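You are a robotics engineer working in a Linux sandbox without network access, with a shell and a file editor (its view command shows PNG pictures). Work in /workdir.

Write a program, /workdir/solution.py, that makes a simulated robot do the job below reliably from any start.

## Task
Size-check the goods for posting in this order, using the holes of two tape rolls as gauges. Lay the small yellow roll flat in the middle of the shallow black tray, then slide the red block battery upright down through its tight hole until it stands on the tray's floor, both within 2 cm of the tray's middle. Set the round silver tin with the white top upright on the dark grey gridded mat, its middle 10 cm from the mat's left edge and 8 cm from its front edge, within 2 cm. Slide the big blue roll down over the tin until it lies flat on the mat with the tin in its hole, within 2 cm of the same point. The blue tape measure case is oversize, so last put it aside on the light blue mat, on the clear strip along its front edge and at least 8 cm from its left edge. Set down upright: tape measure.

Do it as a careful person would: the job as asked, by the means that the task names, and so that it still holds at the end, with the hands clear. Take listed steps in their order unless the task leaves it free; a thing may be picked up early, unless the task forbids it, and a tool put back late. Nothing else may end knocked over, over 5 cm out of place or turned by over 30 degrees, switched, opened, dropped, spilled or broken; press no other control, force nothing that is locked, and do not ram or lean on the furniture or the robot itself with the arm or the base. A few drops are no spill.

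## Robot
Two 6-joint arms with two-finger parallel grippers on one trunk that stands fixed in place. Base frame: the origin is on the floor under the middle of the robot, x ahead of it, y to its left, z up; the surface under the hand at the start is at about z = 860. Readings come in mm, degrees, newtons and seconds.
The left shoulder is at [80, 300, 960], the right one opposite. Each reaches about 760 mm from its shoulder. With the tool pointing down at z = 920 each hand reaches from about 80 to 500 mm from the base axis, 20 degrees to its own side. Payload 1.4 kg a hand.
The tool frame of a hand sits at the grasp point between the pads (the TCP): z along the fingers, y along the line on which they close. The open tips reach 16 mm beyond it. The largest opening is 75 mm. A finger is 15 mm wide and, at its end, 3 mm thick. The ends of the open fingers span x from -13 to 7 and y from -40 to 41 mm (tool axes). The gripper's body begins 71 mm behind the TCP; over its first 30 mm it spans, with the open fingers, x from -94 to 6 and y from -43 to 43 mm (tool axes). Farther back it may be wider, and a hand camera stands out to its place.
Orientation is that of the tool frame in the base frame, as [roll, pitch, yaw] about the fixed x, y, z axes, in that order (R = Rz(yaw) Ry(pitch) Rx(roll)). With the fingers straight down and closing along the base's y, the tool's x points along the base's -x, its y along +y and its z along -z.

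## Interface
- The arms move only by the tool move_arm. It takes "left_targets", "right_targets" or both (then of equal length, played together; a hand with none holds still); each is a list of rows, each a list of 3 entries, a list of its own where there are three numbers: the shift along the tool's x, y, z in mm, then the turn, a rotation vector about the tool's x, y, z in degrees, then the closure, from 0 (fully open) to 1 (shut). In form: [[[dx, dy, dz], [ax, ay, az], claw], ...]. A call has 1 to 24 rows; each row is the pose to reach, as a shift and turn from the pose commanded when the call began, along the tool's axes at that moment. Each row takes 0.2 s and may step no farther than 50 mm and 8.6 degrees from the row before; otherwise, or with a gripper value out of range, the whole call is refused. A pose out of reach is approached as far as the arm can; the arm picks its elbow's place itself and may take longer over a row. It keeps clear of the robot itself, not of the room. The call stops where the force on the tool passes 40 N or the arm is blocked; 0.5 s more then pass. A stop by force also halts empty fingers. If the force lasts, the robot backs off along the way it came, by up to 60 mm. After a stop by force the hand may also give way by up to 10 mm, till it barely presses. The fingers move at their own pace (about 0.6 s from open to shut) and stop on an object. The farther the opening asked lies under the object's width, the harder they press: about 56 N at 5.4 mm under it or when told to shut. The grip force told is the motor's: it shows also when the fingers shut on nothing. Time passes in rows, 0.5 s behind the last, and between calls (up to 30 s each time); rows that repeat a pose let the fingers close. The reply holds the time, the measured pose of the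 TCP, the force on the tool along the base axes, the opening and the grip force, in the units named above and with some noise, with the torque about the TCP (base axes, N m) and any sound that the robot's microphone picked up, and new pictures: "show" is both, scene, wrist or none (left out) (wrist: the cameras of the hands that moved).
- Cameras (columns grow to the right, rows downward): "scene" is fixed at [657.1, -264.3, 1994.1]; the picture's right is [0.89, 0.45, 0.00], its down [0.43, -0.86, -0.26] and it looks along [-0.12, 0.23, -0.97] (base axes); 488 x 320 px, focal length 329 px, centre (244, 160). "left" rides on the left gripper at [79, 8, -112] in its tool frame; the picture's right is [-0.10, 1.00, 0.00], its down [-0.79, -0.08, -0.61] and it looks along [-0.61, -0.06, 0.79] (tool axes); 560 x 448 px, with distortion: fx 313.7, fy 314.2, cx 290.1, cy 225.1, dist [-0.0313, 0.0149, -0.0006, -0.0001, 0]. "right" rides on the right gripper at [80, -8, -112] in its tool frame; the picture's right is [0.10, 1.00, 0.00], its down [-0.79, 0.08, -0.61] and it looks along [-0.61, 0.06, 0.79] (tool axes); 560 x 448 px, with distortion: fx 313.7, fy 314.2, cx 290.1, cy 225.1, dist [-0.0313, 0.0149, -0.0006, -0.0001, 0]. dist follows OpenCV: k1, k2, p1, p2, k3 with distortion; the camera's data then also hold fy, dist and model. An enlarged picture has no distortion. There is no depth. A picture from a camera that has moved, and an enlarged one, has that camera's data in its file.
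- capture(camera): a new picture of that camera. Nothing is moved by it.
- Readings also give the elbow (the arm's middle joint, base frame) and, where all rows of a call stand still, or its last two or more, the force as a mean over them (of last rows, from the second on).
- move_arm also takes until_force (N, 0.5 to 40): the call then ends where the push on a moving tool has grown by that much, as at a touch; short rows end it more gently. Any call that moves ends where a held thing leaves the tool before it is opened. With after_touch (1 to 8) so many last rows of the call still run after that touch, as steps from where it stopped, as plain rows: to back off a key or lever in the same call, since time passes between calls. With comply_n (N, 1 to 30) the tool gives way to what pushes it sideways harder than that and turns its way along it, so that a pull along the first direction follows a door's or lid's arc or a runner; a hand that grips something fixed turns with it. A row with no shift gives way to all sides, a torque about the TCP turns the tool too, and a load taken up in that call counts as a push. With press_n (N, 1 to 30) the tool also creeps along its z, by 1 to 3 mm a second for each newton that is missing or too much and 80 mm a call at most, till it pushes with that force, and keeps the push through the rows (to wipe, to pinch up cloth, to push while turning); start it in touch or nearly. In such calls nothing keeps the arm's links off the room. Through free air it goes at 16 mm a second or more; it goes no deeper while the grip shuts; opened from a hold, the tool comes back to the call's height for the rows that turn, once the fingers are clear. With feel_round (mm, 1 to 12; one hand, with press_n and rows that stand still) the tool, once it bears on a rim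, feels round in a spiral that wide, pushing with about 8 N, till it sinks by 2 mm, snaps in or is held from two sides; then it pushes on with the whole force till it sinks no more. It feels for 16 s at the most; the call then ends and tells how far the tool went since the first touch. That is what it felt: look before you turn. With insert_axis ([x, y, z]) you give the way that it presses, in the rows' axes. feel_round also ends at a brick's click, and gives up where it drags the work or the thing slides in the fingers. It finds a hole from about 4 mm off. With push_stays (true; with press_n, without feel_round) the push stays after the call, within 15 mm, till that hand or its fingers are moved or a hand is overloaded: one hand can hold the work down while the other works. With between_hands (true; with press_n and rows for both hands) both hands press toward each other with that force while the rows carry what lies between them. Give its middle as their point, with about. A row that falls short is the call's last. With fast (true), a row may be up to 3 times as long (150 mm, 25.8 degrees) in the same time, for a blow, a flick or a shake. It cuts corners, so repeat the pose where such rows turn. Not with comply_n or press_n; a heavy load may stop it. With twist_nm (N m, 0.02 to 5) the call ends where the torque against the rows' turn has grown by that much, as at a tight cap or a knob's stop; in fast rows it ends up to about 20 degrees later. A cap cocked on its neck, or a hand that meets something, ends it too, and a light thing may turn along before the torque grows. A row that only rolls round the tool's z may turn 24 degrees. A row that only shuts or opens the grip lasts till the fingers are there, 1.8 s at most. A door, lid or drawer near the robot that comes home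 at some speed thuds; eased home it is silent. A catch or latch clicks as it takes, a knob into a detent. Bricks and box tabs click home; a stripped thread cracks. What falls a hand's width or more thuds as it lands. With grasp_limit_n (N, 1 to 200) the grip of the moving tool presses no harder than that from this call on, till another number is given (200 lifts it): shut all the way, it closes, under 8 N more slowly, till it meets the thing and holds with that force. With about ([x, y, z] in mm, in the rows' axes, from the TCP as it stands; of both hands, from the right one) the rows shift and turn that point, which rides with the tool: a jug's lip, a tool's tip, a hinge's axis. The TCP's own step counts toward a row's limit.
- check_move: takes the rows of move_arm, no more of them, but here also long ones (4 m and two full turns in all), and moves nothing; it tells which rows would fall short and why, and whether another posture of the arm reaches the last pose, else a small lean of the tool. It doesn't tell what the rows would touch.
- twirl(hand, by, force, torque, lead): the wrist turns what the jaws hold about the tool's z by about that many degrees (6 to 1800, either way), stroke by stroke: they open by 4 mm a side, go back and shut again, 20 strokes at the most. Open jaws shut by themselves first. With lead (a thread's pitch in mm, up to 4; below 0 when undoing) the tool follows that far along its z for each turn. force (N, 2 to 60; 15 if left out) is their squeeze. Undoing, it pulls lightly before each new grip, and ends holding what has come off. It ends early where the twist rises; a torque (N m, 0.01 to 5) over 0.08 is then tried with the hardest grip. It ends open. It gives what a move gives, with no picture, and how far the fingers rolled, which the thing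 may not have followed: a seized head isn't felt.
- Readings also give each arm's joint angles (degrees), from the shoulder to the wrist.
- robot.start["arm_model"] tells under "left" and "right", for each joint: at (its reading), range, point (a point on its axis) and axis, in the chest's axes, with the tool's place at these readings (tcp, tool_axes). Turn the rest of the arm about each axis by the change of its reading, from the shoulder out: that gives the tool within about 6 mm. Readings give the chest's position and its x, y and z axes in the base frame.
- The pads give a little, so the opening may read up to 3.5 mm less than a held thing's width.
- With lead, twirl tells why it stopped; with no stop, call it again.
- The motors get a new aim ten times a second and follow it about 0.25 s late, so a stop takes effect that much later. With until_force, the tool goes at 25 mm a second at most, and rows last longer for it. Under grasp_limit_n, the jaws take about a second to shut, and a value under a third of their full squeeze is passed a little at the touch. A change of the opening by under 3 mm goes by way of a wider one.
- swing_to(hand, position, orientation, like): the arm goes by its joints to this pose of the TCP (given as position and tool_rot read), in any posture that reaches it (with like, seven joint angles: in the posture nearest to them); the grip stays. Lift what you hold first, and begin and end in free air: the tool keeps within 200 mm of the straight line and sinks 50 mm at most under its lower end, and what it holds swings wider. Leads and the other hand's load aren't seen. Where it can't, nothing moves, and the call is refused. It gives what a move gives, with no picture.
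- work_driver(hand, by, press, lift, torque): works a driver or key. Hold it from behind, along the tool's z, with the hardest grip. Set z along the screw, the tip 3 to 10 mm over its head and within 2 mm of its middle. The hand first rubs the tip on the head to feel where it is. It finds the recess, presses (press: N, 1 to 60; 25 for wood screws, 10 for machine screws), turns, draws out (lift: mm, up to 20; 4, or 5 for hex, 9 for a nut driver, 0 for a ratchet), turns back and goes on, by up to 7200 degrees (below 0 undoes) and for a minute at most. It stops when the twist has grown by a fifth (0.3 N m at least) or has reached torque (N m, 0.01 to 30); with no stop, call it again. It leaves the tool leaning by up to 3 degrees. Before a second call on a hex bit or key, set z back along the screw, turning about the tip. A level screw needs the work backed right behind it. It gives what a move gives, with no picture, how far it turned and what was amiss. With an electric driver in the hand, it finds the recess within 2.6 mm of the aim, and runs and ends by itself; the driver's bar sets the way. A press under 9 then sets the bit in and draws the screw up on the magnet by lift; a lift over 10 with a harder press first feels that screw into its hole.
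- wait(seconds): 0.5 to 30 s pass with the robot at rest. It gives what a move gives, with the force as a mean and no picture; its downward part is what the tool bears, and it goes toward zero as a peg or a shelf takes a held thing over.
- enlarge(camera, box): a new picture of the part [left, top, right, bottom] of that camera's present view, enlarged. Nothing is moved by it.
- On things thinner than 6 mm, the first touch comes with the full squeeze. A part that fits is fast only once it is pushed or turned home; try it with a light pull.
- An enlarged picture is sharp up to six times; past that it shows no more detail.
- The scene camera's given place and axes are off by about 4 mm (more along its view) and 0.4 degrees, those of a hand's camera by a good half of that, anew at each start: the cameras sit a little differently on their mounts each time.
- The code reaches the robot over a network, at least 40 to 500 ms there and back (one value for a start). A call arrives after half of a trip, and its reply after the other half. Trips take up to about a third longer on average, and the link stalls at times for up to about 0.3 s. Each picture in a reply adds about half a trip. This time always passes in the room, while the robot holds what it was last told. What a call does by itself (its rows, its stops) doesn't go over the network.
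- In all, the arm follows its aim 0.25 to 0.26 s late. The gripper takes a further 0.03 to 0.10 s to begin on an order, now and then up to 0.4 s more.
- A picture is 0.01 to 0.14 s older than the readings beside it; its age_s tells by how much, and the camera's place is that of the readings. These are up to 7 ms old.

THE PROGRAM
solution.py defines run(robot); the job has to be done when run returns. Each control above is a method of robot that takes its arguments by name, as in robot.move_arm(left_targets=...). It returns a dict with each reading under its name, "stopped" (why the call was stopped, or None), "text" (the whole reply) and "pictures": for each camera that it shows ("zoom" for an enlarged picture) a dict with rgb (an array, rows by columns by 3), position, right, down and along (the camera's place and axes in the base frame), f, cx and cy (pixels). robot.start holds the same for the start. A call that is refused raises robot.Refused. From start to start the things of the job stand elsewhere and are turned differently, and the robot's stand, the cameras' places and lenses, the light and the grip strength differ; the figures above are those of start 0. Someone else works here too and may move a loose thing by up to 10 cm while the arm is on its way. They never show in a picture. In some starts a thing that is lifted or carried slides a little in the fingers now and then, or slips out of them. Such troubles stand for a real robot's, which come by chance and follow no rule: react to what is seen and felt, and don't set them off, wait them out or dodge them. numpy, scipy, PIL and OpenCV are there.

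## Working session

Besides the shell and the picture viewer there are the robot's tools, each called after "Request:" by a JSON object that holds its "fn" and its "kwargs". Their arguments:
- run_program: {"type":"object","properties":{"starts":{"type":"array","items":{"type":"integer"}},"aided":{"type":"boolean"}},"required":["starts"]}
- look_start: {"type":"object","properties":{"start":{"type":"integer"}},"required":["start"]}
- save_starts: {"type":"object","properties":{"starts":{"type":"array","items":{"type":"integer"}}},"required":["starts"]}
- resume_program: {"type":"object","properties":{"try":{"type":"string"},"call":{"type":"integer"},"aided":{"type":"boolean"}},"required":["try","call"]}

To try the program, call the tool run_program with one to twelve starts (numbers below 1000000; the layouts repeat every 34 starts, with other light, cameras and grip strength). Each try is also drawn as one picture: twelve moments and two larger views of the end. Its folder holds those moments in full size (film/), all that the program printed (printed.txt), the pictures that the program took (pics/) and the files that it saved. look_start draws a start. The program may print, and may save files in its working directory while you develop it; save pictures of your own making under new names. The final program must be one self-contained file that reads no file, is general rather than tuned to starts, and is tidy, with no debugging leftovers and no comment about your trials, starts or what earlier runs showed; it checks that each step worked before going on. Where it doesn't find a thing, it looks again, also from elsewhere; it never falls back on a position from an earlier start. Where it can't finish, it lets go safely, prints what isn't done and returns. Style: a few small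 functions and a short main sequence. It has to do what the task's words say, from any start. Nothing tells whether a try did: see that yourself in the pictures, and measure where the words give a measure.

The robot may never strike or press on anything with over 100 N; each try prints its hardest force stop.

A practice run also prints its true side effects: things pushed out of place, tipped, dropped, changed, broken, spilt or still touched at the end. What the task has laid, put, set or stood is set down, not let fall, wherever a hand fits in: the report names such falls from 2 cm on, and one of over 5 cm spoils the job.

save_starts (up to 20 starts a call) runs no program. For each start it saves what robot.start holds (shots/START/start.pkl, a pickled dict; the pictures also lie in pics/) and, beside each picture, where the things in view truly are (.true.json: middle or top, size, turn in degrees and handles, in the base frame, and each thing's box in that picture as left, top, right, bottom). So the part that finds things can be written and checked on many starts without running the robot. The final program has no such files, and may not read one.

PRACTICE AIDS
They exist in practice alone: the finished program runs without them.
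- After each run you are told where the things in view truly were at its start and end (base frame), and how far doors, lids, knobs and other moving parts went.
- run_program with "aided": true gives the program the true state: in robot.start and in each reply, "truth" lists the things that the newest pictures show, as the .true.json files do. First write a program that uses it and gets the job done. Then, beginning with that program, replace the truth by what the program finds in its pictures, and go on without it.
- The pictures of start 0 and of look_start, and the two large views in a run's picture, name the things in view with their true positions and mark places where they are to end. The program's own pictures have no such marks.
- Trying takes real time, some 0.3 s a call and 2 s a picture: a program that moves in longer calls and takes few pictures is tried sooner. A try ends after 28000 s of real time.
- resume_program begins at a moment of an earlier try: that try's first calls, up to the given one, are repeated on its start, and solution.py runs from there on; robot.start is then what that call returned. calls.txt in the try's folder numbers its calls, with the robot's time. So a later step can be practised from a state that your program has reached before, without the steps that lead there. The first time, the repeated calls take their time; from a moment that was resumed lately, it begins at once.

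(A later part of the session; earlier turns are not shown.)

```bash
cd /workdir && cat src/b_see.py
```

```text
# ---------------------------------------------------------------- things and their outlines

def colours(rgb):
    """For each kind of surface, how much each pixel of a white-balanced picture looks like it."""
    r, g, b = np.moveaxis(cv2.GaussianBlur(rgb, (0, 0), 0.7) + 4, -1, 0)
    rg, gb, br = (r - g) / (r + g), (g - b) / (g + b), (b - r) / (b + r)

    def over(value, low, high):
        return np.clip((value - low) / (high - low), 0, 1)

    azure = over(-rg, 0.28, 0.42) * over(b, 60, 110)
    cool = over(br, -0.24, -0.12)
    return {"red": over(rg, 0.2, 0.42),
            "yellow": over(gb, 0.3, 0.52) * over(rg, -0.02, 0.03) * over(-rg, -0.3, -0.22),
            "blue": over(br, 0.1, 0.28) * (1 - azure),
            "white": cool * over(np.minimum(r, b), 105, 160),
            "dark": np.maximum(over(br, -0.29, -0.19) * over(-g, -135, -100), over(-g, -60, -38)) * (1 - azure),
            "azure": azure,
            "wood": (1 - cool) * over(-gb, -0.45, -0.33) * over(-rg, -0.28, -0.2) * over(rg, 0, 0.04)}


class Thing:
    """A thing's shape, the height at which it is gripped, and the pose of the middle of its foot as last seen."""

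    def __init__(self, name, colour, body, radius, grip=0, wall=np.inf, face=None):
        self.name, self.colour, self.body, self.radius, self.grip, self.wall = name, colour, body, radius, grip, wall
        self.face = body if face is None else face
        self.size = np.ptp(body, axis=0)
        self.is_round = self.size[0] < 2 * radius + 1
        self.symmetry = 90 if self.size[0] < 50 else 180
        self.by_wall = self.size[1] > 70
        self.opening = 46 if self.by_wall else 75
        self.release = wall + 8 if self.by_wall else min(self.size[1] + 22, 75)
        self.mate = None
        self.p, self.R, self.seen = None, np.eye(3), False

    def fills(self, opening):
        """Whether shut jaws stand as wide as they do on this thing."""
        return any(abs(width - 2 - opening) < 5 for width in ([self.wall] if self.by_wall else self.size[:2]))

    def points(self):
        return self.body @ self.R.T + self.p

    def distance(self, points):
        local = (points - self.p) @ self.R
        corner = np.abs(local[:, :2]) - self.size[:2] / 2 + self.radius
        outside = np.hypot(*np.maximum(corner, 0).T) + np.minimum(corner.max(1), 0) - self.radius
        return np.max([outside, -outside - self.wall, local[:, 2] - self.size[2]], axis=0)


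def outline(camera, points, p, R):
    """Evenly spread points of a convex shape that lie on its outline, and the outward directions there."""
    pixels = camera.project(points @ R.T + p)
    a = cv2.convexHull(pixels.astype(np.float32), returnPoints=False)[:, 0]
    b = np.roll(a, -1)
    sides = pixels[b] - pixels[a]
    lengths = np.linalg.norm(sides, axis=1) + 1e-9
    ends = np.cumsum(lengths)
    along = (np.arange(120) + 0.5) / 120 * ends[-1]
    i = np.searchsorted(ends, along)
    rest = ((ends[i] - along) / lengths[i])[:, None]
    return points[a[i]] * rest + points[b[i]] * (1 - rest), sides[i, ::-1] * [1, -1] / lengths[i, None]


def edges_near(camera, image, pixels, normals, reach):
    """How far along each normal the colour ends, whether it does, and whether that place is in view."""
    steps = np.arange(-reach - 3, reach + 4)
    lines = pixels[:, None] + normals[:, None] * steps[:, None]
    free = ndimage.minimum_filter1d(sample(camera.free, lines), 7, axis=1)[:, 3:-3] > 0.99
    drop = ndimage.correlate1d(sample(image, lines), [0.2, 0.35, 0.45, 0, -0.45, -0.35, -0.2], axis=1)[:, 3:-3] * free
    steps = steps[3:-3]
    best = np.argmax(drop * (1 - 0.4 * np.abs(steps) / reach), axis=1)
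    peak = drop[np.arange(len(best)), best]
    weights = np.clip(drop - 0.5 * peak[:, None], 0, 1) * (np.abs(steps - steps[best, None]) <= 3) + 1e-9
    return (weights * steps).sum(1) / weights.sum(1), peak > 0.3, free[:, reach]


def fit_outline(camera, image, points, p, R, spread, reaches=(10, 6, 3, 2, 2), axes=np.eye(3)):
    """Moves a shape onto the edges of its colour; spread tells how far it may shift and turn along the axes.

    Returns the pose and the share of the visible outline that lies on such edges.
    """
    scale = camera.f[0] / np.linalg.norm(p - camera.p)
    spread = np.append(spread, 0.5)
    x = np.zeros(7)

    def pose(x):
        return p + axes @ (x * spread)[:3], turn(axes @ (x * spread)[3:6]) @ R

    def project(x, local):
        at, Rx = pose(x)
        return camera.project(local @ Rx.T + at)

    for reach in reaches:
        local, normals = outline(camera, points, *pose(x))
        pixels = project(x, local)
        off, found, visible = edges_near(camera, image, pixels, normals, int(reach * scale) + 2)
        if (found & visible).sum() < 20:
            return p, R, 0.0
        J = np.column_stack([((project(x + e, local) - pixels) * normals).sum(1) * 100 for e in np.eye(7)[:6] / 100]
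                            + [np.full(len(off), spread[6])])
        off, step = off - x[6] * spread[6], np.zeros(7)
        for soft in (reach, reach / 2, reach / 4):
            weights = (found & visible) / (1 + ((off - J @ step) / (soft * scale)) ** 2) ** 2 / 4
            step = np.linalg.solve(J.T * weights @ J + np.eye(7), J.T * weights @ off - x)
        x += step
    miss = np.abs(off - J @ step)[visible] / (0.5 + 0.015 * np.ptp(points, axis=0).max()) / max(scale, 1.5)
    return *pose(x), float(np.sum(found[visible] / (1 + miss ** 4)) / max(visible.sum(), 50))


def blobs(camera, image, thing, level):
    """Places on a level where a patch of the thing's colour and about its size is seen."""
    _, _, stats, middles = cv2.connectedComponentsWithStats(grown((image > 0.5) & camera.free, -1).astype(np.uint8))
    for area, middle in zip(stats[1:, cv2.CC_STAT_AREA], middles[1:]):
        p = camera.on_level(camera.rays(middle), level + thing.face[:, 2].mean())
        p[2] = level
        if area > 80 and 0.2 < area / (camera.covered(thing.face + p).sum() + 1) < 2.2:
            yield p


def find(camera, thing, bench, within=np.inf):
    """Looks for a standing thing, where it last was and else wherever its colour shows; notes its pose."""
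    image = colours(camera.rgb)[thing.colour]
    spread = [15, 15, 0, 0, 0, 0 if thing.is_round else 20]

    def fitted(p, R):
        for _ in range(2):
            p, R, score = fit_outline(camera, image, thing.face, np.append(p[:2], bench.level_at(p)), R, spread)
        inside = camera.covered(thing.face @ R.T + p) & camera.free
        return score * min(1, image[inside].sum() / (0.4 * inside.sum() + 1)), p, R

    fits = [] if thing.p is None else [fitted(thing.p, turn(bearing(thing.R[:, 0]) * UP))]
    if not fits or fits[0][0] < 0.8:
        fits += [fitted(p, turn(yaw * UP)) for p in blobs(camera, image, thing, BENCH)
                 if bench.depth(p) < 100 and (thing.p is None or apart(p, thing.p) < within)
                 for yaw in ([0] if thing.is_round else range(0, 180, 45))]
    score, p, R = max(fits, key=lambda fit: fit[0], default=(0, None, None))
    trace("find", thing.name, score, p, R, camera, thing)
    if score > 0.5:
        thing.p, thing.R, thing.seen = p, R, True
    return score > 0.5


# ---------------------------------------------------------------- the bench from above

def top_view(robot, box=WORK_AREA):
    """Joins enlarged scene pictures of a part of the bench into a top view with a pixel per mm."""
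    scene = Camera(robot.capture(camera="scene")["pictures"]["scene"])
    x, y, z = scene.p
    view = Camera({"rgb": np.zeros((FAR - NEAR, LEFT - RIGHT, 3)), "position": scene.p, "right": [0, -1, 0],
                   "down": [-1, 0, 0], "along": [0, 0, -1], "f": z - BENCH, "cx": LEFT - y, "cy": FAR - x})
    ground = view.on_level(view.rays(view.pixels()), BENCH)
    wanted = scene.project(ground[((ground[..., :2] > box[::2]) & (ground[..., :2] < box[1::2])).all(-1)])
    full = np.array(scene.free.shape[::-1])
    low, high = np.clip(wanted.min(0), 0, full), np.clip(wanted.max(0), 0, full)
    tile = full * min(scene.f[0] / (z - BENCH) * 0.92, 0.5)
    counts = np.maximum(np.ceil((high - low - 4) / (tile - 4)), 1).astype(int)
    starts = [np.linspace(a, b - t, n) if n > 1 else [(a + b - t) / 2] for a, b, t, n in zip(low, high, tile, counts)]
    corners = [np.clip([u, v], 0, full - tile - 0.01) for u in starts[0] for v in starts[1]]
    cameras = [Camera(robot.enlarge(camera="scene", box=[*c.tolist(), *(c + tile).tolist()])["pictures"]["zoom"])
               for c in corners if ((wanted > c) & (wanted < c + tile)).all(1).any()]
    total = np.zeros(view.free.shape)
    for camera in [scene] + cameras:
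        pixels = camera.project(ground)
        border = np.minimum(pixels, np.array(camera.free.shape[::-1]) - 1 - pixels).min(-1)
        weight = np.clip(border, 0, 8) * (1e-4 if camera is scene else 1)
        view.rgb += sample(camera.rgb, pixels) * weight[..., None]
        total += weight
    view.rgb /= np.maximum(total, 1e-9)[..., None]
    view.free = total > 0
    return view


def front_corners(view, mask, level):
    """The front left and front right corners of a mat, and its directions to the back and to the right."""
    count, labels, stats, _ = cv2.connectedComponentsWithStats(grown(grown(mask, -7), 7).astype(np.uint8))
    if count < 2 or stats[1:, cv2.CC_STAT_AREA].max() < 15000:
        raise Trouble("a mat is not in view")
    mat = labels == 1 + np.argmax(stats[1:, cv2.CC_STAT_AREA])
    columns = np.flatnonzero(mat.any(0))
    front = len(mat) - 0.5 - np.argmax(mat[::-1, columns], axis=0)
    half = len(columns) // 2
    slope = np.median((front[-half:] - front[:half]) / (columns[-half:] - columns[:half]))
    offset = np.median(front - slope * columns)
    rows = np.flatnonzero(mat.any(1))[-110:-25]
    sides = np.argmax(mat[rows], axis=1) - 0.5, mat.shape[1] - 0.5 - np.argmax(mat[rows, ::-1], axis=1)
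    ends = [np.median(side + slope * (rows - offset - slope * side)) for side in sides]
    left, right = (view.on_level(view.rays(np.array([u, offset + slope * u])), level) for u in ends)
    across = (right - left) / apart(left, right)
    return left, right, np.cross(UP, across), across


class Bench:
    """The first top view with its mats and clutter, and the things of the job."""

    def __init__(self, robot):
        self.robot = robot
        self.tray = Thing("tray", "dark", prism(150, 110, 8, (0, 22)), 8, wall=4)
        self.yellow = Thing("yellow roll", "yellow", prism(62, 62, 31, (0, 19)), 31, grip=15, wall=14)
        self.battery = Thing("battery", "red", prism(26.5, 17.5, 2, (0, 45.5)), 2, grip=36)
        self.tin = Thing("tin", "white", prism(60, 60, 30, (0, 23)), 30, grip=15.5, face=prism(55.5, 55.5, 27.75, (23,)))
        self.blue = Thing("blue roll", "blue", prism(112, 112, 56, (0, 25)), 56, grip=22, wall=18)
        self.case = Thing("tape measure", "dark", case_points(), 8, grip=42)
        self.battery.mate, self.blue.mate = self.yellow, self.tin
        self.things = [self.tray, self.yellow, self.battery, self.tin, self.blue, self.case]
        self.view = view = top_view(robot)
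        ground = view.on_level(view.rays(view.pixels()), BENCH)
        self.gain = (WOOD / np.median(view.rgb[view.free & (np.abs(ground[..., 0] - 460) < 90)], axis=0)).astype(np.float32)
        view.rgb *= self.gain
        kinds = {name: image > 0.5 for name, image in colours(view.rgb).items()}
        grey = colours(cv2.medianBlur(view.rgb, 5))["dark"] > 0.5
        self.blue_mat = front_corners(view, grown(grown(kinds["azure"], 2), -2), BLUE_MAT)
        ahead = self.depth(ground)
        self.grey_mat = front_corners(view, grown(grown(grey | kinds["azure"], 2), -2) & (ahead > -60), GREY_MAT)
        on_grey, on_blue = (view.covered(np.array([a, b, a + 450 * back, b + 450 * back]))
                            for a, b, back, _ in (self.grey_mat, self.blue_mat))
        self.levels = np.select([on_blue, on_grey], [BLUE_MAT, GREY_MAT], BENCH)
        plain = np.select([on_blue, on_grey], [kinds["azure"], grey], kinds["wood"])
        plain = grown(grown(plain, 3), -3) & view.free
        self.flat, self.clutter = grown(plain, -3), ~plain & view.free & (ahead > -130)
        self.strike_off([thing for thing in self.things if find(view, thing, self)])

    def strike_off(self, things):
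        """Takes things out of the first view's clutter, and maps the distances to what is left of it."""
        for thing in things:
            self.flat &= ~self.view.covered(thing.points(), 5)
            self.clutter &= ~self.view.covered(thing.points(), 12)
        clutter, on_blue = grown(grown(self.clutter, -1), 1), self.levels == BLUE_MAT
        self.distances = [(ndimage.distance_transform_edt(~(clutter & part)), top)
                          for part, top in ((on_blue, BLUE_MAT + 55), (~on_blue, BENCH + 20))]

    def depth(self, points):
        """How far behind the blue mat's front edge each point lies."""
        return (points - self.blue_mat[0]) @ self.blue_mat[2]

    def cell(self, points):
        """The top view's row and column under each point."""
        rows = np.clip(FAR - points[..., 0], 0, FAR - NEAR - 1).astype(int)
        return rows, np.clip(LEFT - points[..., 1], 0, LEFT - RIGHT - 1).astype(int)

    def level_at(self, p):
        tray = self.tray
        if tray.p is not None and (np.abs((p - tray.p) @ tray.R)[:2] < tray.size[:2] / 2).all():
            return TRAY_FLOOR
        return self.levels[self.cell(p)]

    def room(self, points, ignored):
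        """The least distance from some points to the clutter and to all things that are not ignored."""
        cells = self.cell(points)
        return min([np.maximum(distance[cells], points[:, 2] - top).min() for distance, top in self.distances]
                   + [thing.distance(points).min() for thing in self.things if thing not in ignored and thing.p is not None])

    def survey(self, things, box=WORK_AREA):
        """Looks for things with the scene camera."""
        view = top_view(self.robot, box)
        view.rgb *= self.gain
        for thing in things:
            thing.seen = find(view, thing, self, within=300)

    def has_moved(self, thing):
        probe, (x, y, _) = copy.copy(thing), thing.p
        self.survey([probe], (x - 40, x + 40, y - 40, y + 40))
        return apart(probe.p, thing.p) > 8


# ---------------------------------------------------------------- where a hand's camera truly is

def texture(rgb, mask):
    """The fine pattern of a picture, free of its lighting."""
    grey, mask = np.log(rgb.mean(-1) + 12), mask.astype(np.float32)
    fine, coarse = (cv2.GaussianBlur(grey * mask, (0, 0), s) / (cv2.GaussianBlur(mask, (0, 0), s) + 1e-4) for s in (1.3, 6))
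    detail = (fine - coarse) * mask
    return detail / (np.abs(detail) + 0.04)


def expected_picture(camera, bench):
    """The flat parts of the bench as this camera should see them: colours, mask and 3-D points."""
    rays = camera.rays(camera.pixels())
    points = camera.on_level(rays, bench.levels[bench.cell(camera.on_level(rays, GREY_MAT))][..., None])
    pixels = bench.view.project(points)
    flat = (sample(bench.flat, pixels) > 0.99) & (rays[..., 2] < -0.17 * np.linalg.norm(rays, axis=-1))
    return sample(bench.view.rgb, pixels), flat, points


def match_patches(camera, bench, reach, stride, half=18):
    """Bench points, and the pixels at which the picture shows their surroundings."""
    expected, flat, points = expected_picture(camera, bench)
    wanted, seen = texture(expected, flat), np.pad(texture(camera.rgb, camera.free), reach)
    usable = cv2.blur((flat & camera.free).astype(np.float32), (2 * half + 1,) * 2) > 0.8
    pairs = []
    for v in range(half, flat.shape[0] - half, stride):
        for u in range(half, flat.shape[1] - half, stride):
            if not usable[v, u]:
                continue
            window = seen[v - half:v + half + 1 + 2 * reach, u - half:u + half + 1 + 2 * reach]
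            c = cv2.matchTemplate(window, wanted[v - half:v + half + 1, u - half:u + half + 1], cv2.TM_CCOEFF_NORMED)
            _, top, _, (a, b) = cv2.minMaxLoc(c)
            if top > 0.5 and 0 < min(a, b) and max(a, b) < 2 * reach:
                du, dv = ((hi - lo) / 2 / (2 * top - hi - lo + 1e-6) for lo, hi in (c[b, a - 1:a + 2:2], c[b - 1:b + 2:2, a]))
                pairs.append([*points[v, u], u + a + du - reach, v + b + dv - reach])
    return np.reshape(pairs, (-1, 5))


def locate(camera, bench, spread, reach):
    """The camera moved to where its picture fits the bench, or None."""
    random = np.random.default_rng(0)
    prior = np.diag(1 / np.repeat(spread, 3) ** 2)
    x = np.zeros(6)

    def moved(x):
        return camera.placed(camera.p + x[:3], turn(x[3:]) @ camera.R)

    for reach, stride in ((reach, 20), (8, 14), (4, 14)):
        pairs = match_patches(moved(x), bench, reach, stride)
        if len(pairs) < 12:
            return None

        def misses(x):
            return moved(x).project(pairs[:, :3]) - pairs[:, 3:]

        miss = misses(x)
        J = np.dstack([misses(x + e) - miss for e in np.eye(6) / 10]) * 10
        trios = [random.choice(len(pairs), 3, replace=False) for _ in range(300)]
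        guesses = [np.linalg.solve(np.einsum("nai,naj", J[i], J[i]) + prior, -np.einsum("nai,na", J[i], miss[i]) - prior @ x)
                   for i in trios]
        x = x + max(guesses, key=lambda g: np.exp(-((miss + J @ g) ** 2).sum(1) / 12).sum() - (x + g) @ prior @ (x + g) / 4)
        for soft in (3, 3, 2, 2, 1, 1, 1):
            miss = misses(x)
            weighted = J / (1 + (miss ** 2).sum(1) / soft ** 2)[:, None, None] ** 2
            x = x - np.linalg.solve(np.einsum("nai,naj", weighted, J) + prior, np.einsum("nai,na", weighted, miss) + prior @ x)
    agreeing = (np.linalg.norm(misses(x), axis=1) < 1.5).sum()
    trace("locate", agreeing, len(pairs), x)
    return moved(x) if agreeing >= max(20, 0.35 * len(pairs)) else None
```

```bash
cd /workdir && cat src/c_hand.py
```

```text
# ---------------------------------------------------------------- the arms

class Arm:
    """An arm's joints. Its tool's true pose lies off the read one by a shift and a twist."""

    JOINTS = [0, 1, 3, 4, 5, 6]
    PLAY = np.array([0.2, 0.62, 0.42, 0.38, 0.28, 0.22])
    LEAD = np.array([1.0, 3.0, 2.0, 1.5, 1.5, 2.0])

    def __init__(self, robot, side):
        model, chest = robot.start["arm_model"][side], np.array(robot.start["chest position"])
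        self.robot, self.side = robot, side
        self.zero, limits, self.axes, pivots = (np.array(model[key])[self.JOINTS] for key in ("at", "range", "axis", "point"))
        self.low, self.high = limits[:, 0] + [3, 3, 12, 3, 10, 3], limits[:, 1] - [3, 3, 3, 2, 10, 3]
        self.pivots, self.tcp = chest + pivots, chest + model["tcp"]
        self.tool = Rotation.from_matrix(np.transpose(model["tool_axes"])).as_matrix()
        self.shift, self.twist = np.zeros(3), np.eye(3)
        self.note(robot.start)
        self.sent, self.slack, self.claw = self.q, np.zeros(6), 0.0

    def note(self, reply):
        self.width = reply[f"{self.side}_width"]
        self.read = (np.array(reply[f"{self.side}_position"]),
                     Rotation.from_euler("xyz", reply[f"{self.side}_tool_rot"], degrees=True).as_matrix())
        self.q = self.solve(*self.read, np.array(reply[f"{self.side}_joint angles"])[self.JOINTS], leeway=12)[0]

    def pose(self):
        return self.read[0] + self.shift, self.read[1] @ self.twist

    def forward(self, q):
        """The tool's read pose at these joint angles, and its Jacobian."""
        R, t, pivots, axes = np.eye(3), np.zeros(3), [], []
        for pivot, axis, angle in zip(self.pivots, self.axes, q - self.zero):
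            pivots.append(R @ pivot + t)
            axes.append(R @ axis)
            R = R @ turn(axis * angle)
            t = pivots[-1] - R @ pivot
        p = R @ self.tcp + t
        return p, R @ self.tool, np.hstack([np.cross(axes, p - pivots), 50 * np.array(axes)]).T

    def solve(self, p, R, q, leeway=0):
        """The joint angles nearest to a read pose, and by how much they miss it; out of reach, the tool leans."""
        for _ in range(20):
            at, axes, J = self.forward(q)
            miss = np.append(p - at, 50 * np.radians(turn_of(R @ axes.T)))
            step = np.degrees(np.linalg.solve(J.T @ J + 16 * np.eye(6), J.T @ miss))
            last, q = q, np.clip(q + step / max(1, np.abs(step).max() / 25), self.low - leeway, self.high + leeway)
            if np.abs(q - last).max() < 0.01:
                break
        return q, np.linalg.norm(miss)

    def joints_for(self, p, R, q):
        return self.solve(p - self.shift, R @ self.twist.T, q)

    def send(self, commands, **options):
        """Plays commanded joint angles as rows."""
        p0, R0, _ = self.forward(self.sent)
        rows = [[((p - p0) @ R0).tolist(), turn_of(R0.T @ R).tolist(), self.claw] for p, R, _ in map(self.forward, commands)]
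        reply = self.robot.move_arm(**{f"{self.side}_targets": rows}, **options)
        self.note(reply)
        self.sent = commands[-1]
        if reply["stopped"]:
            self.sent, self.slack = self.q, np.zeros(6)
            raise Trouble(f"the {self.side} arm was stopped: {reply['stopped']}")
        return reply

    def follow(self, poses):
        """Moves through true poses, leading each joint by its sag and by its play in the way that it turns."""
        q, sag, commands = self.q, self.sent - self.q - self.slack, [self.sent]
        for pose in poses:
            last, q = q, self.joints_for(*pose, q)[0]
            self.slack = np.clip(self.slack + self.LEAD * (q - last), -self.PLAY, self.PLAY)
            (p0, R0, _), (p1, R1, _) = self.forward(commands[-1]), self.forward(q + sag + self.slack)
            rows = max(np.linalg.norm(p1 - p0) / 40, np.linalg.norm(turn_of(R0.T @ R1)) / 7)
            commands += list(np.linspace(commands[-1], q + sag + self.slack, int(rows) + 2)[1:])
        commands += commands[-1:] * (len(commands) > 3)
        for i in range(1, len(commands), 24):
            self.send(commands[i:i + 24])
        self.slack = np.clip(self.slack + q - self.q, -self.PLAY, self.PLAY)
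        trace("follow", self, poses[-1])

    def arc(self, start, end, step=24, bulge=0):
        """Poses between two poses, swinging round the shoulder and bulging away from it on the way."""
        def polar(p, R):
            way = bearing(p - self.pivots[0])
            heading, tilt = angles_of(R)
            lean = turn_of(aim(heading, tilt).T @ R)
            return np.array([apart(p, self.pivots[0]), way, p[2], wrap(heading - way), tilt, *lean])

        a, b = polar(*start), polar(*end)
        length = np.linalg.norm(end[0] - start[0]) + 2 * abs(bulge)
        path = np.linspace(a, b, int(max(length / step, np.abs(b - a)[[1, 3, 4]].max() / min(4.5, step / 3))) + 2)
        path[:, 0] += bulge * np.sin(np.linspace(0, np.pi, len(path)))
        return [(turn(way * UP)[:, 0] * radius + [*self.pivots[0][:2], z], aim(way + heading, tilt) @ turn(lean))
                for radius, way, z, heading, tilt, *lean in path[1:]]

    def move(self, p, R, step=24):
        self.follow(self.arc(self.pose(), (p, R), step))

    def is_over(self, p, R, within):
        at, axes = self.pose()
        return apart(at, p) < within and np.linalg.norm(turn_of(axes.T @ R)) < max(1.2, within / 2)

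    def settle(self, p, R, within):
        miss = np.inf
        for moves in range(6):
            last, miss = miss, np.linalg.norm(self.pose()[0] - p)
            if self.is_over(p, R, within) and abs(self.pose()[0][2] - p[2]) < within + 1:
                return
            if moves > 1 and miss > max(11, 0.75 * last):
                raise Trouble(f"the {self.side} hand is held up")
            self.move(p, R, 10)

    def rise(self, by):
        p, R = self.pose()
        self.move(p + by * UP, R, 10)

    def jaws(self, opening):
        self.claw = float(np.clip(1 - opening / 75, 0, 1))
        self.send([self.sent] * 4)


class Hand(Arm):
    """An arm with its camera and its load. A hold is the pose of a thing in the tool frame."""

    def __init__(self, robot, side):
        super().__init__(robot, side)
        self.bench = self.load = self.hold = None
        self.fixed, self.gain = False, np.ones(3, np.float32)
        self.mount = self.mount_error(Camera(robot.start["pictures"][side]))

    def mount_error(self, camera):
        """How far the camera sits from its given place, in the tool frame, going by where it sees the fingertips."""
        (p, R), errors = self.read, []
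        for side in (1, -1):
            tip = p + R @ [5.2, side * (self.width / 2 + 1.9), 16]
            u, v = camera.project(tip).astype(int) - 22
            window = camera.rgb[v:v + 45, u:u + 45, 0]
            rows, columns = np.nonzero(window < (np.median(window[:8]) + window.min()) / 2 + 1)
            ray = camera.rays(np.array([u + columns[rows < rows.min() + 4].mean(), v + rows.min() - 0.5]))
            errors.append((tip - camera.p - ray * ((tip - camera.p) @ ray) / (ray @ ray)) @ R)
        return np.mean(errors, axis=0) * (np.abs(errors).max() < 7)

    def mounted(self, shot):
        """A picture of the hand's camera at the tool's true pose, with the fingers masked."""
        camera, (p, R) = Camera(shot), self.pose()
        to_true = R @ self.read[1].T
        camera = camera.placed(p + to_true @ (camera.p - self.read[0]) + R @ self.mount, to_true @ camera.R)
        for side in (1, -1):
            camera.free &= ~camera.covered(finger_points(self.width, side) @ R.T + p, camera.f[0] / 35)
        camera.free[max(0, int(camera.centre[1] + camera.f[1] / 3)):] = False
        return camera

    def look(self):
        """A picture from the hand. Matching it to the bench tells the tool's true pose."""
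        shot = self.send([self.sent] * 2, show="wrist")["pictures"][self.side]
        camera, (p, R) = self.mounted(shot), self.pose()
        if self.load:
            camera.free &= ~camera.covered(self.load_points(p, R), 12)
        fix = self.fixed and locate(camera, self.bench, (4, 1.5), 26) or locate(camera, self.bench, (10, 3), 48)
        if fix:
            change = fix.R @ camera.R.T
            self.shift, self.twist = fix.p + change @ (p - camera.p) - self.read[0], self.read[1].T @ change @ R
            camera, self.fixed = fix, True
        expected, flat, _ = expected_picture(camera, self.bench)
        flat &= camera.free
        if flat.sum() > 500:
            self.gain = np.median(expected[flat] / (camera.rgb[flat] + 1), axis=0)
        camera = self.mounted(shot)
        camera.rgb *= self.gain
        trace("look", self, camera, fix)
        return camera

    def load_points(self, p, R):
        return (self.load.body @ self.hold[1].T + self.hold[0]) @ R.T + p

    def room(self, p, R):
        """The least distance between the hand or its load and anything on the bench."""
        points = hand_points(self.width) @ R.T + p
        return self.bench.room(np.vstack([points, self.load_points(p, R)]) if self.load else points, [self.load])

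    def travel(self, p, R):
        """Goes to a pose by the lowest and straightest way that clears everything."""
        start, step, wide = self.pose(), *((12, 8) if self.load else (24, 24))
        ends = [(start[0], max(self.room(*start) - 1, 4)), (p, self.room(p, R) - 2)]

        def is_clear(at, axes):
            return self.room(at, axes) > min([wide] + [margin for end, margin in ends if apart(at, end) < 45])

        bulges = (0, -40, 40, -80, 80, -120) if self.load else (0,)
        ways = [(z, bulge) for z in np.arange(min(start[0][2], p[2]), 1060, 4) for bulge in bulges]
        for z, bulge in sorted(ways, key=lambda way: way[0] + abs(way[1]) / 5):
            a, b = (np.append(at[:2], max(z, at[2])) for at in (start[0], p))
            path = self.arc((a, start[1]), (b, R), 12, bulge)
            if all(is_clear(*pose) for pose in path):
                if not bulge or all(at[0] > 370 and self.strain(at, axes) < 30 for at, axes in path[1:-4:3]):
                    break
        trace("travel", self, bulge, a, b)
        if a[2] > start[0][2]:
            self.settle(a, start[1], 4)
        down = self.arc((b, R), (p, R), step) if b[2] > p[2] else []
        self.follow(self.arc(self.pose(), (b, R), step, bulge) + down)

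    def park(self):
        """Swings the arm out to its side, clear of the scene camera's view."""
        sign = 1 if self.side == "left" else -1
        if self.pose()[0][0] > 250:
            (self.travel if self.bench else self.move)(np.array([400, sign * 300, 1000]), aim(0, 10))
            self.move(np.array([150, sign * 600, 1000]), aim(sign * 72, 10), 32)

    def strain(self, p, R):
        """How awkward a pose is for the arm; infinite out of reach."""
        straight = np.array([bearing(p - self.pivots[0]), 50, 70, 30, 90, 0])
        q, miss = self.joints_for(p, R, straight)
        tight = np.maximum(np.maximum(self.low + [10, 10, 22, 10, 25, 10] - q, q - self.high + [10, 10, 10, 6, 25, 10]), 0)
        return np.inf if miss > 0.3 else 0.2 * (tight ** 2).sum() + 0.05 * abs(q[5])
```

```bash
cd /workdir && cat src/d_job.py; cat src/dev.py; cat mk.sh; cat off.py; cat ed.py; cat tr.sh
```

```text
# ---------------------------------------------------------------- choosing a grip

def tool_pose(hold, foot, heading):
    """The tool's pose that has a held thing standing upright at a place."""
    level = hold[1].T
    R = turn((heading - angles_of(level)[0]) * UP) @ level
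    return foot - R @ hold[0], R


def planned_holds(thing):
    """Holds with level jaws: across the thing, or on either wall of a roll that is too wide for them."""
    sides = np.array([1, -1]) * (thing.radius - thing.wall / 2) if thing.by_wall else [0]
    return [(8 * UP - np.array([0, side, thing.grip]) @ aim(0, tilt), aim(0, tilt).T)
            for tilt in range(10, 61 if thing.grip > 30 else 56, 5) for side in sides]


def best_spot(hand, thing, hold, spots, placing):
    """Of several (cost, foot, heading), the one that is easiest to reach with room to spare: cost and tool pose."""
    best = (np.inf, None, None)
    points, load = hand_points(thing.release if placing else thing.opening), thing.body @ hold[1].T + hold[0]
    for cost, foot, heading in sorted(spots, key=lambda spot: spot[0]):
        p, R = tool_pose(hold, foot, heading)
        room = hand.bench.room(points @ R.T + p, [thing, placing and thing.mate])
        if placing:
            room = min(room, 3 * hand.bench.room(load @ R.T + p, [thing, thing.mate]) + 6)
        cost += max(15 - room, 0) ** 2
        if room > 2 and cost < best[0]:
            cost += max(hand.strain(p, R), hand.strain(p + (33 if thing.mate else 20) * UP, R))
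            best = min(best, (cost, p, R), key=lambda choice: choice[0])
    return best


def any_heading(hand, foot):
    way = bearing(foot - hand.pivots[0])
    return [(abs(off) / 10, foot, way + off) for off in range(-105, 106, 15)]


def free_spots(hand, thing):
    """Places on the bare bench near a thing's last one."""
    feet = [thing.p + [x, y, 0] for x in range(0, -241, -40) for y in range(-80, 81, 40)]
    return [(apart(foot, thing.p) / 5, np.append(foot[:2], BENCH), bearing(foot - hand.pivots[0]))
            for foot in feet if foot[0] > 400 and hand.bench.level_at(foot + [thing.size[0] / 2, 0, 0]) == BENCH]


def plan_grip(hands, thing, spots):
    """The hand, hold and heading that suit both the thing's place and one of the spots, or None."""
    plans = []
    for hand in hands:
        starts = any_heading(hand, thing.p)
        if not thing.is_round:
            starts = [(0, thing.p, bearing(thing.R[:, 0]) + off) for off in range(0, 360, thing.symmetry)]
        for hold in planned_holds(thing):
            cost, _, R = best_spot(hand, thing, hold, starts, placing=False)
            if cost < np.inf:
                heading, tilt = angles_of(R)
                cost += best_spot(hand, thing, hold, spots(hand), placing=True)[0] + 0.02 * (tilt - 20) ** 2
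                plans.append((cost, hand, hold, heading))
    trace("plan", thing.name, [(float(c.round()), k.side[0], round(angles_of(h[1].T)[1]), round(a)) for c, k, h, a in sorted(plans, key=lambda plan: plan[0])[:3]])
    cost, *plan = min(plans, key=lambda plan: plan[0], default=[np.inf])
    return plan if cost < np.inf else None


# ---------------------------------------------------------------- picking up and setting down

def pick_up(hand, thing, hold, heading):
    hand.jaws(thing.opening)
    above = (thing.size[2] - thing.grip + 30) * UP
    p, R = tool_pose(hold, thing.p, heading)
    hand.travel(p + above + 10 * UP - 10 * turn(heading * UP)[:, 0], aim(heading, min(angles_of(R)[1], 35)))
    place, yaw = thing.p, bearing(thing.R[:, 0])
    seen = find(hand.look(), thing, hand.bench, within=130)
    turned = wrap(bearing(thing.R[:, 0]) - yaw, 180)
    if not seen or apart(place, thing.p) > 12 or abs(turned) > 15:
        raise Trouble(f"the {thing.name} is not where it was")
    p, R = tool_pose(hold, thing.p, heading + turned)
    hand.settle(p + above - 8 * UP, R, 3)
    hand.look()
    hand.settle(p + above - 12 * UP, R, 2)
    hand.settle(p, R, 2)
    hand.jaws(0)
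    if not thing.fills(hand.width):
        raise Trouble(f"the {thing.name} was missed")
    hand.load, hand.hold = thing, hold
    camera = hand.look()
    p, R = hand.pose()
    foot, squared = (thing.p - p) @ R, angles_of(R)[0] + 90 * round((yaw - heading) / 90)
    hand.hold = np.array([foot[0], hold[0][1], foot[2]]), R.T @ turn(squared * UP)
    if thing.mate:
        check_hold(hand, camera, thing.p[2])
    trace("hold", hand)
    hand.settle(p + 20 * UP, R, 4)


def check_hold(hand, camera, level=None):
    """Measures how the load sits in the fingers: how far it has slid down, or where it bears on a known level."""
    thing, (p, R) = hand.load, hand.pose()
    foot, axes = p + R @ hand.hold[0], R @ hand.hold[1]
    spread = [1.5, 0.7, 5, 1, 3, 0] if thing.by_wall else [0.2, 0.5, 5, 0, 0, 0]
    if level is not None:
        foot, spread[:3] = camera.on_level(foot - camera.p, level), (4, 2, 0)
    if not thing.by_wall:
        camera.free &= ~camera.covered(hand.load_points(p, R)[thing.body[:, 2] > 0], 12)
    image, ahead = colours(camera.rgb)[thing.colour], turn(angles_of(R)[0] * UP)
    foot, axes, score = fit_outline(camera, image, thing.face, foot, axes, spread, axes=ahead)
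    trace("fit", thing.name, camera, thing.face, foot, axes, score)
    if score > 0.5:
        hand.hold = (foot - p) @ R, R.T @ axes


def lower(hand, p, R, within):
    """Lets the load down in short steps, so near over its place, till it bears; returns its height over that place."""
    heights = [np.inf] * 5 + [hand.pose()[0][2] - p[2]]
    while heights[-1] > -15 and max(heights[-4 if heights[-1] < 3 else -6:]) - heights[-1] > 2.5:
        at, axes = hand.pose() if hand.is_over(p, R, within) else (p, R)
        hand.follow([(np.append(at[:2], p[2] + heights[-1] - 3), axes)])
        heights.append(hand.pose()[0][2] - p[2])
    trace("down", hand, heights[-1], len(heights) - 6)
    return heights[-1]


def let_go(hand):
    thing, (p, R) = hand.load, hand.pose()
    hand.follow([(p + 4 * UP, R)])
    hand.load = None
    thing.p, thing.R = p + R @ hand.hold[0], turn(bearing((R @ hand.hold[1])[:, 0]) * UP)
    hand.jaws(thing.release)
    hand.move(p + (thing.size[2] - thing.grip + 35) * UP, R, 8)


def fit_on_mate(hand, heading):
    """Slides the battery into its roll, or the roll over its tin, with a new look after each touch of the rim."""
    thing, mate, level = hand.load, hand.load.mate, None
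    if thing.by_wall and hand.bench.has_moved(mate):
        raise Trouble(f"the {mate.name} is not where it was")
    for _ in range(6):
        for gap, within in ((8, 2.5), (8, 2.5)) if thing.by_wall else ((5, 1.5), (3.5, 0.7)):
            camera = hand.look()
            check_hold(hand, camera, level)
            if not thing.by_wall:
                camera.free &= ~camera.covered(hand.load_points(*hand.pose()), 4)
                if not find(camera, mate, hand.bench, within=20):
                    raise Trouble(f"the {mate.name} is not where it was")
            p, R = tool_pose(hand.hold, mate.p, heading)
            if thing.by_wall:
                p -= 3 * R[:, 1] * np.sign(hand.hold[0][1])
            if level is not None:
                hand.rise(6)
            hand.settle(p + (mate.size[2] + gap) * UP, R, within)
            level = None
        height = lower(hand, p, R, within)
        if height < 6:
            return
        if height > mate.size[2] - 5:
            level = mate.p[2] + mate.size[2]
        else:
            hand.rise(mate.size[2] + 8 - height)
    raise Trouble(f"the {thing.name} does not go down")


def set_down(hand, spots):
    """Carries the load to the best of some spots and lets go once it bears there."""
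    thing = hand.load
    _, p, R = best_spot(hand, thing, hand.hold, spots, placing=True)
    if p is None:
        raise Trouble(f"the place of the {thing.name} is out of reach")
    if thing.mate and apart(p + R @ hand.hold[0], thing.mate.p) < 1:
        hand.travel(p + (thing.mate.size[2] + 11) * UP, R)
        fit_on_mate(hand, angles_of(R)[0])
    else:
        hand.travel(p + 18 * UP, R)
        hand.look()
        hand.settle(p + 12 * UP, R, 3.5)
        if lower(hand, p, R, 6) > 13:
            raise Trouble(f"something is under the {thing.name}")
    trace("look", hand, hand.look(), None)
    let_go(hand)


def clear_hand(hand):
    """Empties and parks a hand after a trouble. A load goes onto the bare bench, or else down where it is."""
    for attempt in range(5):
        try:
            hand.send([hand.sent] * 4)
            if hand.load and hand.width > 8 and attempt < 3:
                set_down(hand, free_spots(hand, hand.load))
            elif hand.load and hand.width > 8:
                lower(hand, hand.pose()[0] - 80 * UP, hand.pose()[1], 6)
                let_go(hand)
            else:
                hand.load = None
                if hand.width > 8:
                    hand.jaws(hand.width + 15)
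                hand.rise(45)
            return hand.park()
        except Trouble as trouble:
            print(trouble)


def search(hands, thing):
    """Looks for a thing from several places with the hands' cameras."""
    bench = hands[0].bench
    for hand in hands:
        for way in (-35, 0, 35):
            hand.travel(np.append(hand.pivots[0][:2], 990) + 320 * turn(way * UP)[:, 0], aim(way, 10))
            if find(hand.look(), thing, bench):
                break
        hand.park()
        if thing.seen:
            return bench.strike_off([thing])


# ---------------------------------------------------------------- the job

class Step:
    """A thing to be put on one of some spots, and the test of its being there."""

    def __init__(self, thing, spots, is_there, guide=None):
        self.thing, self.spots, self.is_there, self.tries = thing, spots, is_there, 8
        self.needs = [thing, guide] if guide else [thing]

    def done(self):
        return all(thing.seen for thing in self.needs) and self.is_there(self.thing.p)

    def attempt(self, hands):
        """Moves the thing once: to its place, or if no grip suits both places, to where it is better to grip."""
        for spots in (self.spots, lambda hand: free_spots(hand, self.thing)):
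            plan = plan_grip(hands, self.thing, spots)
            if plan:
                pick_up(plan[0], self.thing, *plan[1:])
                set_down(plan[0], spots(plan[0]))
                return plan[0].park()
        self.tries = 0


def job_steps(bench):
    tray, yellow, battery, tin, blue, case = bench.things
    corner, _, back, across = bench.grey_mat
    point = corner + 100 * across + 80 * back
    left, right, back, across = bench.blue_mat
    strip = [(1.5 * off + (70 - margin) / 5, right - margin * across + (27 + off / 12) * back, bearing(-across) - off)
             for off in range(0, 46, 5) for margin in (39, 45, 55, 70)]

    def on_strip(p):
        return 14 < (p - right) @ back < 46 and (p - left) @ across > 115 and (right - p) @ across > 25

    return [Step(yellow, lambda hand: any_heading(hand, np.append(tray.p[:2], TRAY_FLOOR)), lambda p: apart(p, tray.p) < 12, tray),
            Step(battery, lambda hand: any_heading(hand, yellow.p), lambda p: apart(p, yellow.p) < 5, yellow),
            Step(tin, lambda hand: any_heading(hand, point), lambda p: apart(p, point) < 11),
            Step(blue, lambda hand: any_heading(hand, tin.p), lambda p: apart(p, tin.p) < 11 and apart(p, point) < 16, tin),
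            Step(case, lambda hand: strip, on_strip)]


def work_on(step, hands):
    """Finds what a step needs and has a go at it; then looks at the whole bench again."""
    bench = hands[0].bench
    step.tries -= 1
    try:
        for thing in step.needs:
            if not thing.seen:
                search(hands, thing)
        if step.done():
            return
        if all(thing.seen for thing in step.needs):
            step.attempt(hands)
        else:
            step.tries -= 3
    except Trouble as trouble:
        print(trouble)
        for hand in hands:
            if hand.pose()[0][0] > 250:
                clear_hand(hand)
    bench.survey(bench.things)


def run(robot):
    hands = [Hand(robot, "left"), Hand(robot, "right")]
    for hand in hands:
        hand.park()
    hands[0].bench = hands[1].bench = Bench(robot)
    steps = job_steps(hands[0].bench)
    while open_steps := [step for step in steps if step.tries > 0 and not step.done()]:
        work_on(open_steps[0], hands)
    undone = [step.thing.name for step in steps if not step.done()]
    print("not in place: " + ", ".join(undone) if undone else "all things are in place")
#!/bin/bash
cd /workdir
python3 - "$1" <<'P'
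import sys,re
s="\n\n".join(open(f"src/{n}.py").read().strip("\n")+"\n" for n in("a_geom","b_see","c_hand","d_job"))
if sys.argv[1]=="dev": s+=open("dev.py").read()
else: s=re.sub(r"(?m)^ *trace\(.*\n","",s)
open("solution.py","w").write(s)
P
python3 -m py_compile solution.py && wc -l solution.py
"""offline harness: rebuild Bench and hands from a run's log"""
import pickle,glob,numpy as np,sys,types
def module(quiet=True):
    m=types.ModuleType('S'); m.trace=lambda *a:None
    exec(compile("\n\n".join(open(f"src/{n}.py").read() for n in("a_geom","b_see","c_hand","d_job")),'S','exec'),m.__dict__)
    return m
def log(run): return pickle.load(open(glob.glob(f'runs/{run}*/log.pkl')[0],'rb'))
class Replay:
    def __init__(s,L,k=0):
        s.start=L[0][3]; s.L=[e for e in L if e[0] in('capture','enlarge')]; s.i=k
    def nxt(s,**kw):
        s.i+=1; return s.L[s.i-1][3]
    capture=enlarge=nxt
def setup(S,run):
    L=log(run); r=Replay(L); b=S.Bench(r); H=[S.Hand(r,'left'),S.Hand(r,'right')]
    for h in H: h.bench=b
    return L,b,H
np.set_printoptions(suppress=True,precision=1,linewidth=170)
def sub(f,a,b):
    f='src/'+f+'.py' if '.' not in f else f
    s=open(f).read(); assert s.count(a)>=1,(f,a); open(f,'w').write(s.replace(a,b))
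def between(f,a,b,new):
    f='src/'+f+'.py' if '.' not in f else f
    s=open(f).read(); i=s.index(a); j=s.index(b,i) if b else len(s); open(f,'w').write(s[:i]+new+s[j:])
#!/bin/bash
# tr.sh run lo hi [pattern-to-drop]
awk -v a=$2 -v b=$3 '$1>=a && $1<=b' runs/$1/trace.txt | grep -v "${4:-locate}" | cut -c1-170cat: src/dev.py: No such file or directory
```

```bash
cd /workdir && cat dev.py; cat sheet.py; cat t10.py; ls runs; ls runs/011_start14 runs/011_start14/pics | head -40
```

```text
# ================================================================ development recorder
import pickle, time, traceback
np.set_printoptions(suppress=True, precision=1, linewidth=170)
LOG, TXT, STATE = [], [], {"n": 0, "truth": {}, "k": 0}
NAMES = {"yellow roll": "insulating tape", "battery": "block battery", "tin": "alcohol pad tin", "blue roll": "masking tape",
         "tape measure": "tape measure", "tray": "antistatic tray"}


def say(*a):
    TXT.append("%4d " % STATE["n"] + " ".join(str(x) for x in a))


def true_foot(name):
    t = STATE["truth"].get(NAMES[name])
    return None if t is None else (np.array([*t["centre"][:2], t["foot_top_z"][0]]), t["yaw"], t["tilt"])


def draw(camera, shapes, tag):
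    im = np.clip(camera.rgb, 0, 255).astype(np.uint8)[:, :, ::-1].copy()
    im[~camera.free] = im[~camera.free] // 2 + np.uint8([60, 0, 60])
    U = None
    for pts, p, R in shapes:
        U = camera.project(outline(camera, pts, p, R)[0] @ R.T + p)
        for u in U[::2]:
            cv2.circle(im, tuple(np.round(np.clip(u, -999, 9999) * 16).astype(int).tolist()), 12, (0, 255, 0), -1, cv2.LINE_AA, 4)
    if im.shape[1] > 1000 and U is not None:
        c = np.clip(U.mean(0), [140, 112], [im.shape[1] - 140, im.shape[0] - 112]).astype(int)
        im = cv2.resize(im[c[1] - 112:c[1] + 112, c[0] - 140:c[0] + 140], None, fx=2, fy=2)
    cv2.putText(im, "%d %s" % (STATE["n"], tag), (5, im.shape[0] - 10), 0, 0.7, (255, 255, 255), 2)
    STATE["k"] += 1
    cv2.imwrite("d%03d_%03d.jpg" % (STATE["n"], STATE["k"]), im)


def trace(kind, *a):
    if kind == "find":
        name, score, p, R, camera, thing = a
        t = true_foot(name)
        if camera.free.shape[1] > 1000 and thing.p is not None and p is not None and apart(p, thing.p) < 1 and score > 0.6:
            return
        say("find", name, "%.2f" % score, p, None if R is None else round(bearing(R[:, 0])),
            *(() if t is None or p is None else ("map-true", p - t[0], "yaw", t[1], "tilt", t[2])))
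        draw(camera, [] if p is None else [(thing.face, p, R)], "%s %.2f" % (name, score))
    elif kind == "locate":
        say("  locate", a[0], "/", a[1], a[2])
    elif kind == "follow":
        h, (p, R) = a
        P, Q = h.pose()
        say("    at", P, np.array(angles_of(Q)), "err", P - p, turn_of(Q @ R.T), "F", STATE["reply"][h.side + "_contact_force"], "w", h.width, "J3 %.0f" % h.q[2])
    elif kind == "look":
        h, camera, fix = a
        say("look", h.side, "fix" if fix else "NOFIX", "shift", h.shift, "twist", turn_of(h.twist))
        LOG.append(("look", STATE["n"], dict(side=h.side, pose=h.pose(), cam=(camera.p, camera.R), hold=h.hold, load=h.load and h.load.name, width=h.width, fix=bool(fix), truth=dict(STATE["truth"]))))
        if h.load:
            p, R = h.pose()
            t = true_foot(h.load.name)
            foot = p + R @ h.hold[0]
            say("  load foot", foot, *(() if t is None else ("map-true", foot - t[0], "tilt", t[2])))
            draw(camera, [(h.load.face, foot, R @ h.hold[1])], "held")
    elif kind == "hold":
        say("hold", a[0].hold[0], "up", a[0].hold[1][:, 2] * 57.3, "width", a[0].width)
    elif kind == "travel":
        h, margin, A, B = a
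        if h.load:
            say("travel bulge %.0f" % margin, "foot height %.0f" % (max(A[2], B[2]) + (h.pose()[1] @ h.hold[0])[2] - 860))
    elif kind == "down":
        say("down", *["%.1f" % x for x in a[1:]])
    elif kind == "fit":
        name, camera, pts, p, R, score = a
        t = true_foot(name)
        say("fit", name, "%.2f" % score, p, "lean", R[:2, 2] * 57.3, *(() if t is None else ("map-true", p - t[0], "tilt", t[2])))
        draw(camera, [(pts, p, R)], "fit %s %.2f" % (name, score))
    else:
        say(kind, *a)


class Recorder:
    def __init__(self, robot):
        self.robot, self.start, self.Refused = robot, robot.start, robot.Refused
        self.keep("start", {}, robot.start)

    def keep(self, name, kw, r):
        for t in r.get("truth") or []:
            if "centre" in t:
                STATE["truth"][t["name"]] = t
        if "clock" in r:
            STATE["reply"] = r
        if r.get("stopped") or "sound" in r["text"] or "hear" in r["text"]:
            say("STOP", r.get("stopped"), "|", [l for l in r["text"].split("\n") if not l.startswith(("left", "right", "chest"))])
        LOG.append((name, STATE["n"], kw, r))

    def __getattr__(self, name):
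        def call(**kw):
            STATE["n"] += 1
            r = getattr(self.robot, name)(**kw)
            self.keep(name, kw, r)
            return r
        return call


_run, _print = run, print


def print(*a):
    say("PRINT", *a)
    _print(STATE["n"], *a)


def run(robot):
    t0 = time.process_time()
    try:
        _run(Recorder(robot))
    except Exception:
        print(traceback.format_exc()[-900:])
    _print("calls", STATE["n"], "clock", STATE["reply"]["clock"], "cpu %.0f" % (time.process_time() - t0))
    open("trace.txt", "w").write("\n".join(TXT) + "\n")
    pickle.dump(LOG, open("log.pkl", "wb"))
import sys,glob,cv2,numpy as np
run=sys.argv[1]; lo,hi=int(sys.argv[2]),int(sys.argv[3]); n=int(sys.argv[4]) if len(sys.argv)>4 else 4
F=[f for f in sorted(glob.glob(f'runs/{run}*/d*.jpg')) if lo<=int(f.split('/')[-1][1:4])<=hi]
w=1400//n; h=w*4//5
V=[cv2.resize(cv2.imread(f),(w,h),interpolation=cv2.INTER_AREA) for f in F][:n*5]
V+=[V[0]*0]*(-len(V)%n)
cv2.imwrite('v/a.png',np.vstack([np.hstack(V[i:i+n]) for i in range(0,len(V),n)]))
from off import *
import os,time
S=module()
class R: pass
for k in (0,1,2,3,4,20,21):
    r=R(); r.start=pickle.load(open(f'shots/{k}/start.pkl','rb'))
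    print(k,[S.Hand(r,s).mount for s in('left','right')])
S.trace=lambda k,*a: print(*a) if k=='plan' else None
for run in ('009_start0','009_start1','009_start2','009_start3'):
    L,b,H=setup(S,run); t=time.time()
    for st in S.job_steps(b):
        pl=S.plan_grip(H,st.thing,st.spots)
        c,p,R=S.best_spot(pl[0],st.thing,pl[1],st.spots(pl[0]),True)
        st.thing.p=p+R@pl[1][0]; print('   ->',st.thing.p,np.array(S.angles_of(R)))
    print(time.time()-t)
003_start0
004_start0
005_start0
005_start5
005_start6
006_start3
007_start3
008_start0
009_start0
009_start1
009_start2
009_start3
010_start0
010_start1
010_start2
010_start4
011_start14
011_start22
011_start4
011_start5
011_start8
011_start9
runs/011_start14:
calls.txt
d014_001.jpg
d014_002.jpg
d014_003.jpg
d014_004.jpg
d014_005.jpg
d014_006.jpg
d018_007.jpg
d037_008.jpg
d052_009.jpg
d055_010.jpg
d061_011.jpg
d065_012.jpg
d072_013.jpg
d072_014.jpg
d087_015.jpg
d090_016.jpg
d098_017.jpg
d098_018.jpg
d104_019.jpg
d104_020.jpg
d104_021.jpg
d106_022.jpg
d106_023.jpg
d106_024.jpg
d118_025.jpg
d118_026.jpg
d118_027.jpg
d122_028.jpg
d122_029.jpg
d122_030.jpg
d134_031.jpg
d134_032.jpg
d134_033.jpg
d139_034.jpg
d139_035.jpg
d139_036.jpg
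d149_037.jpg
d149_038.jpg
```

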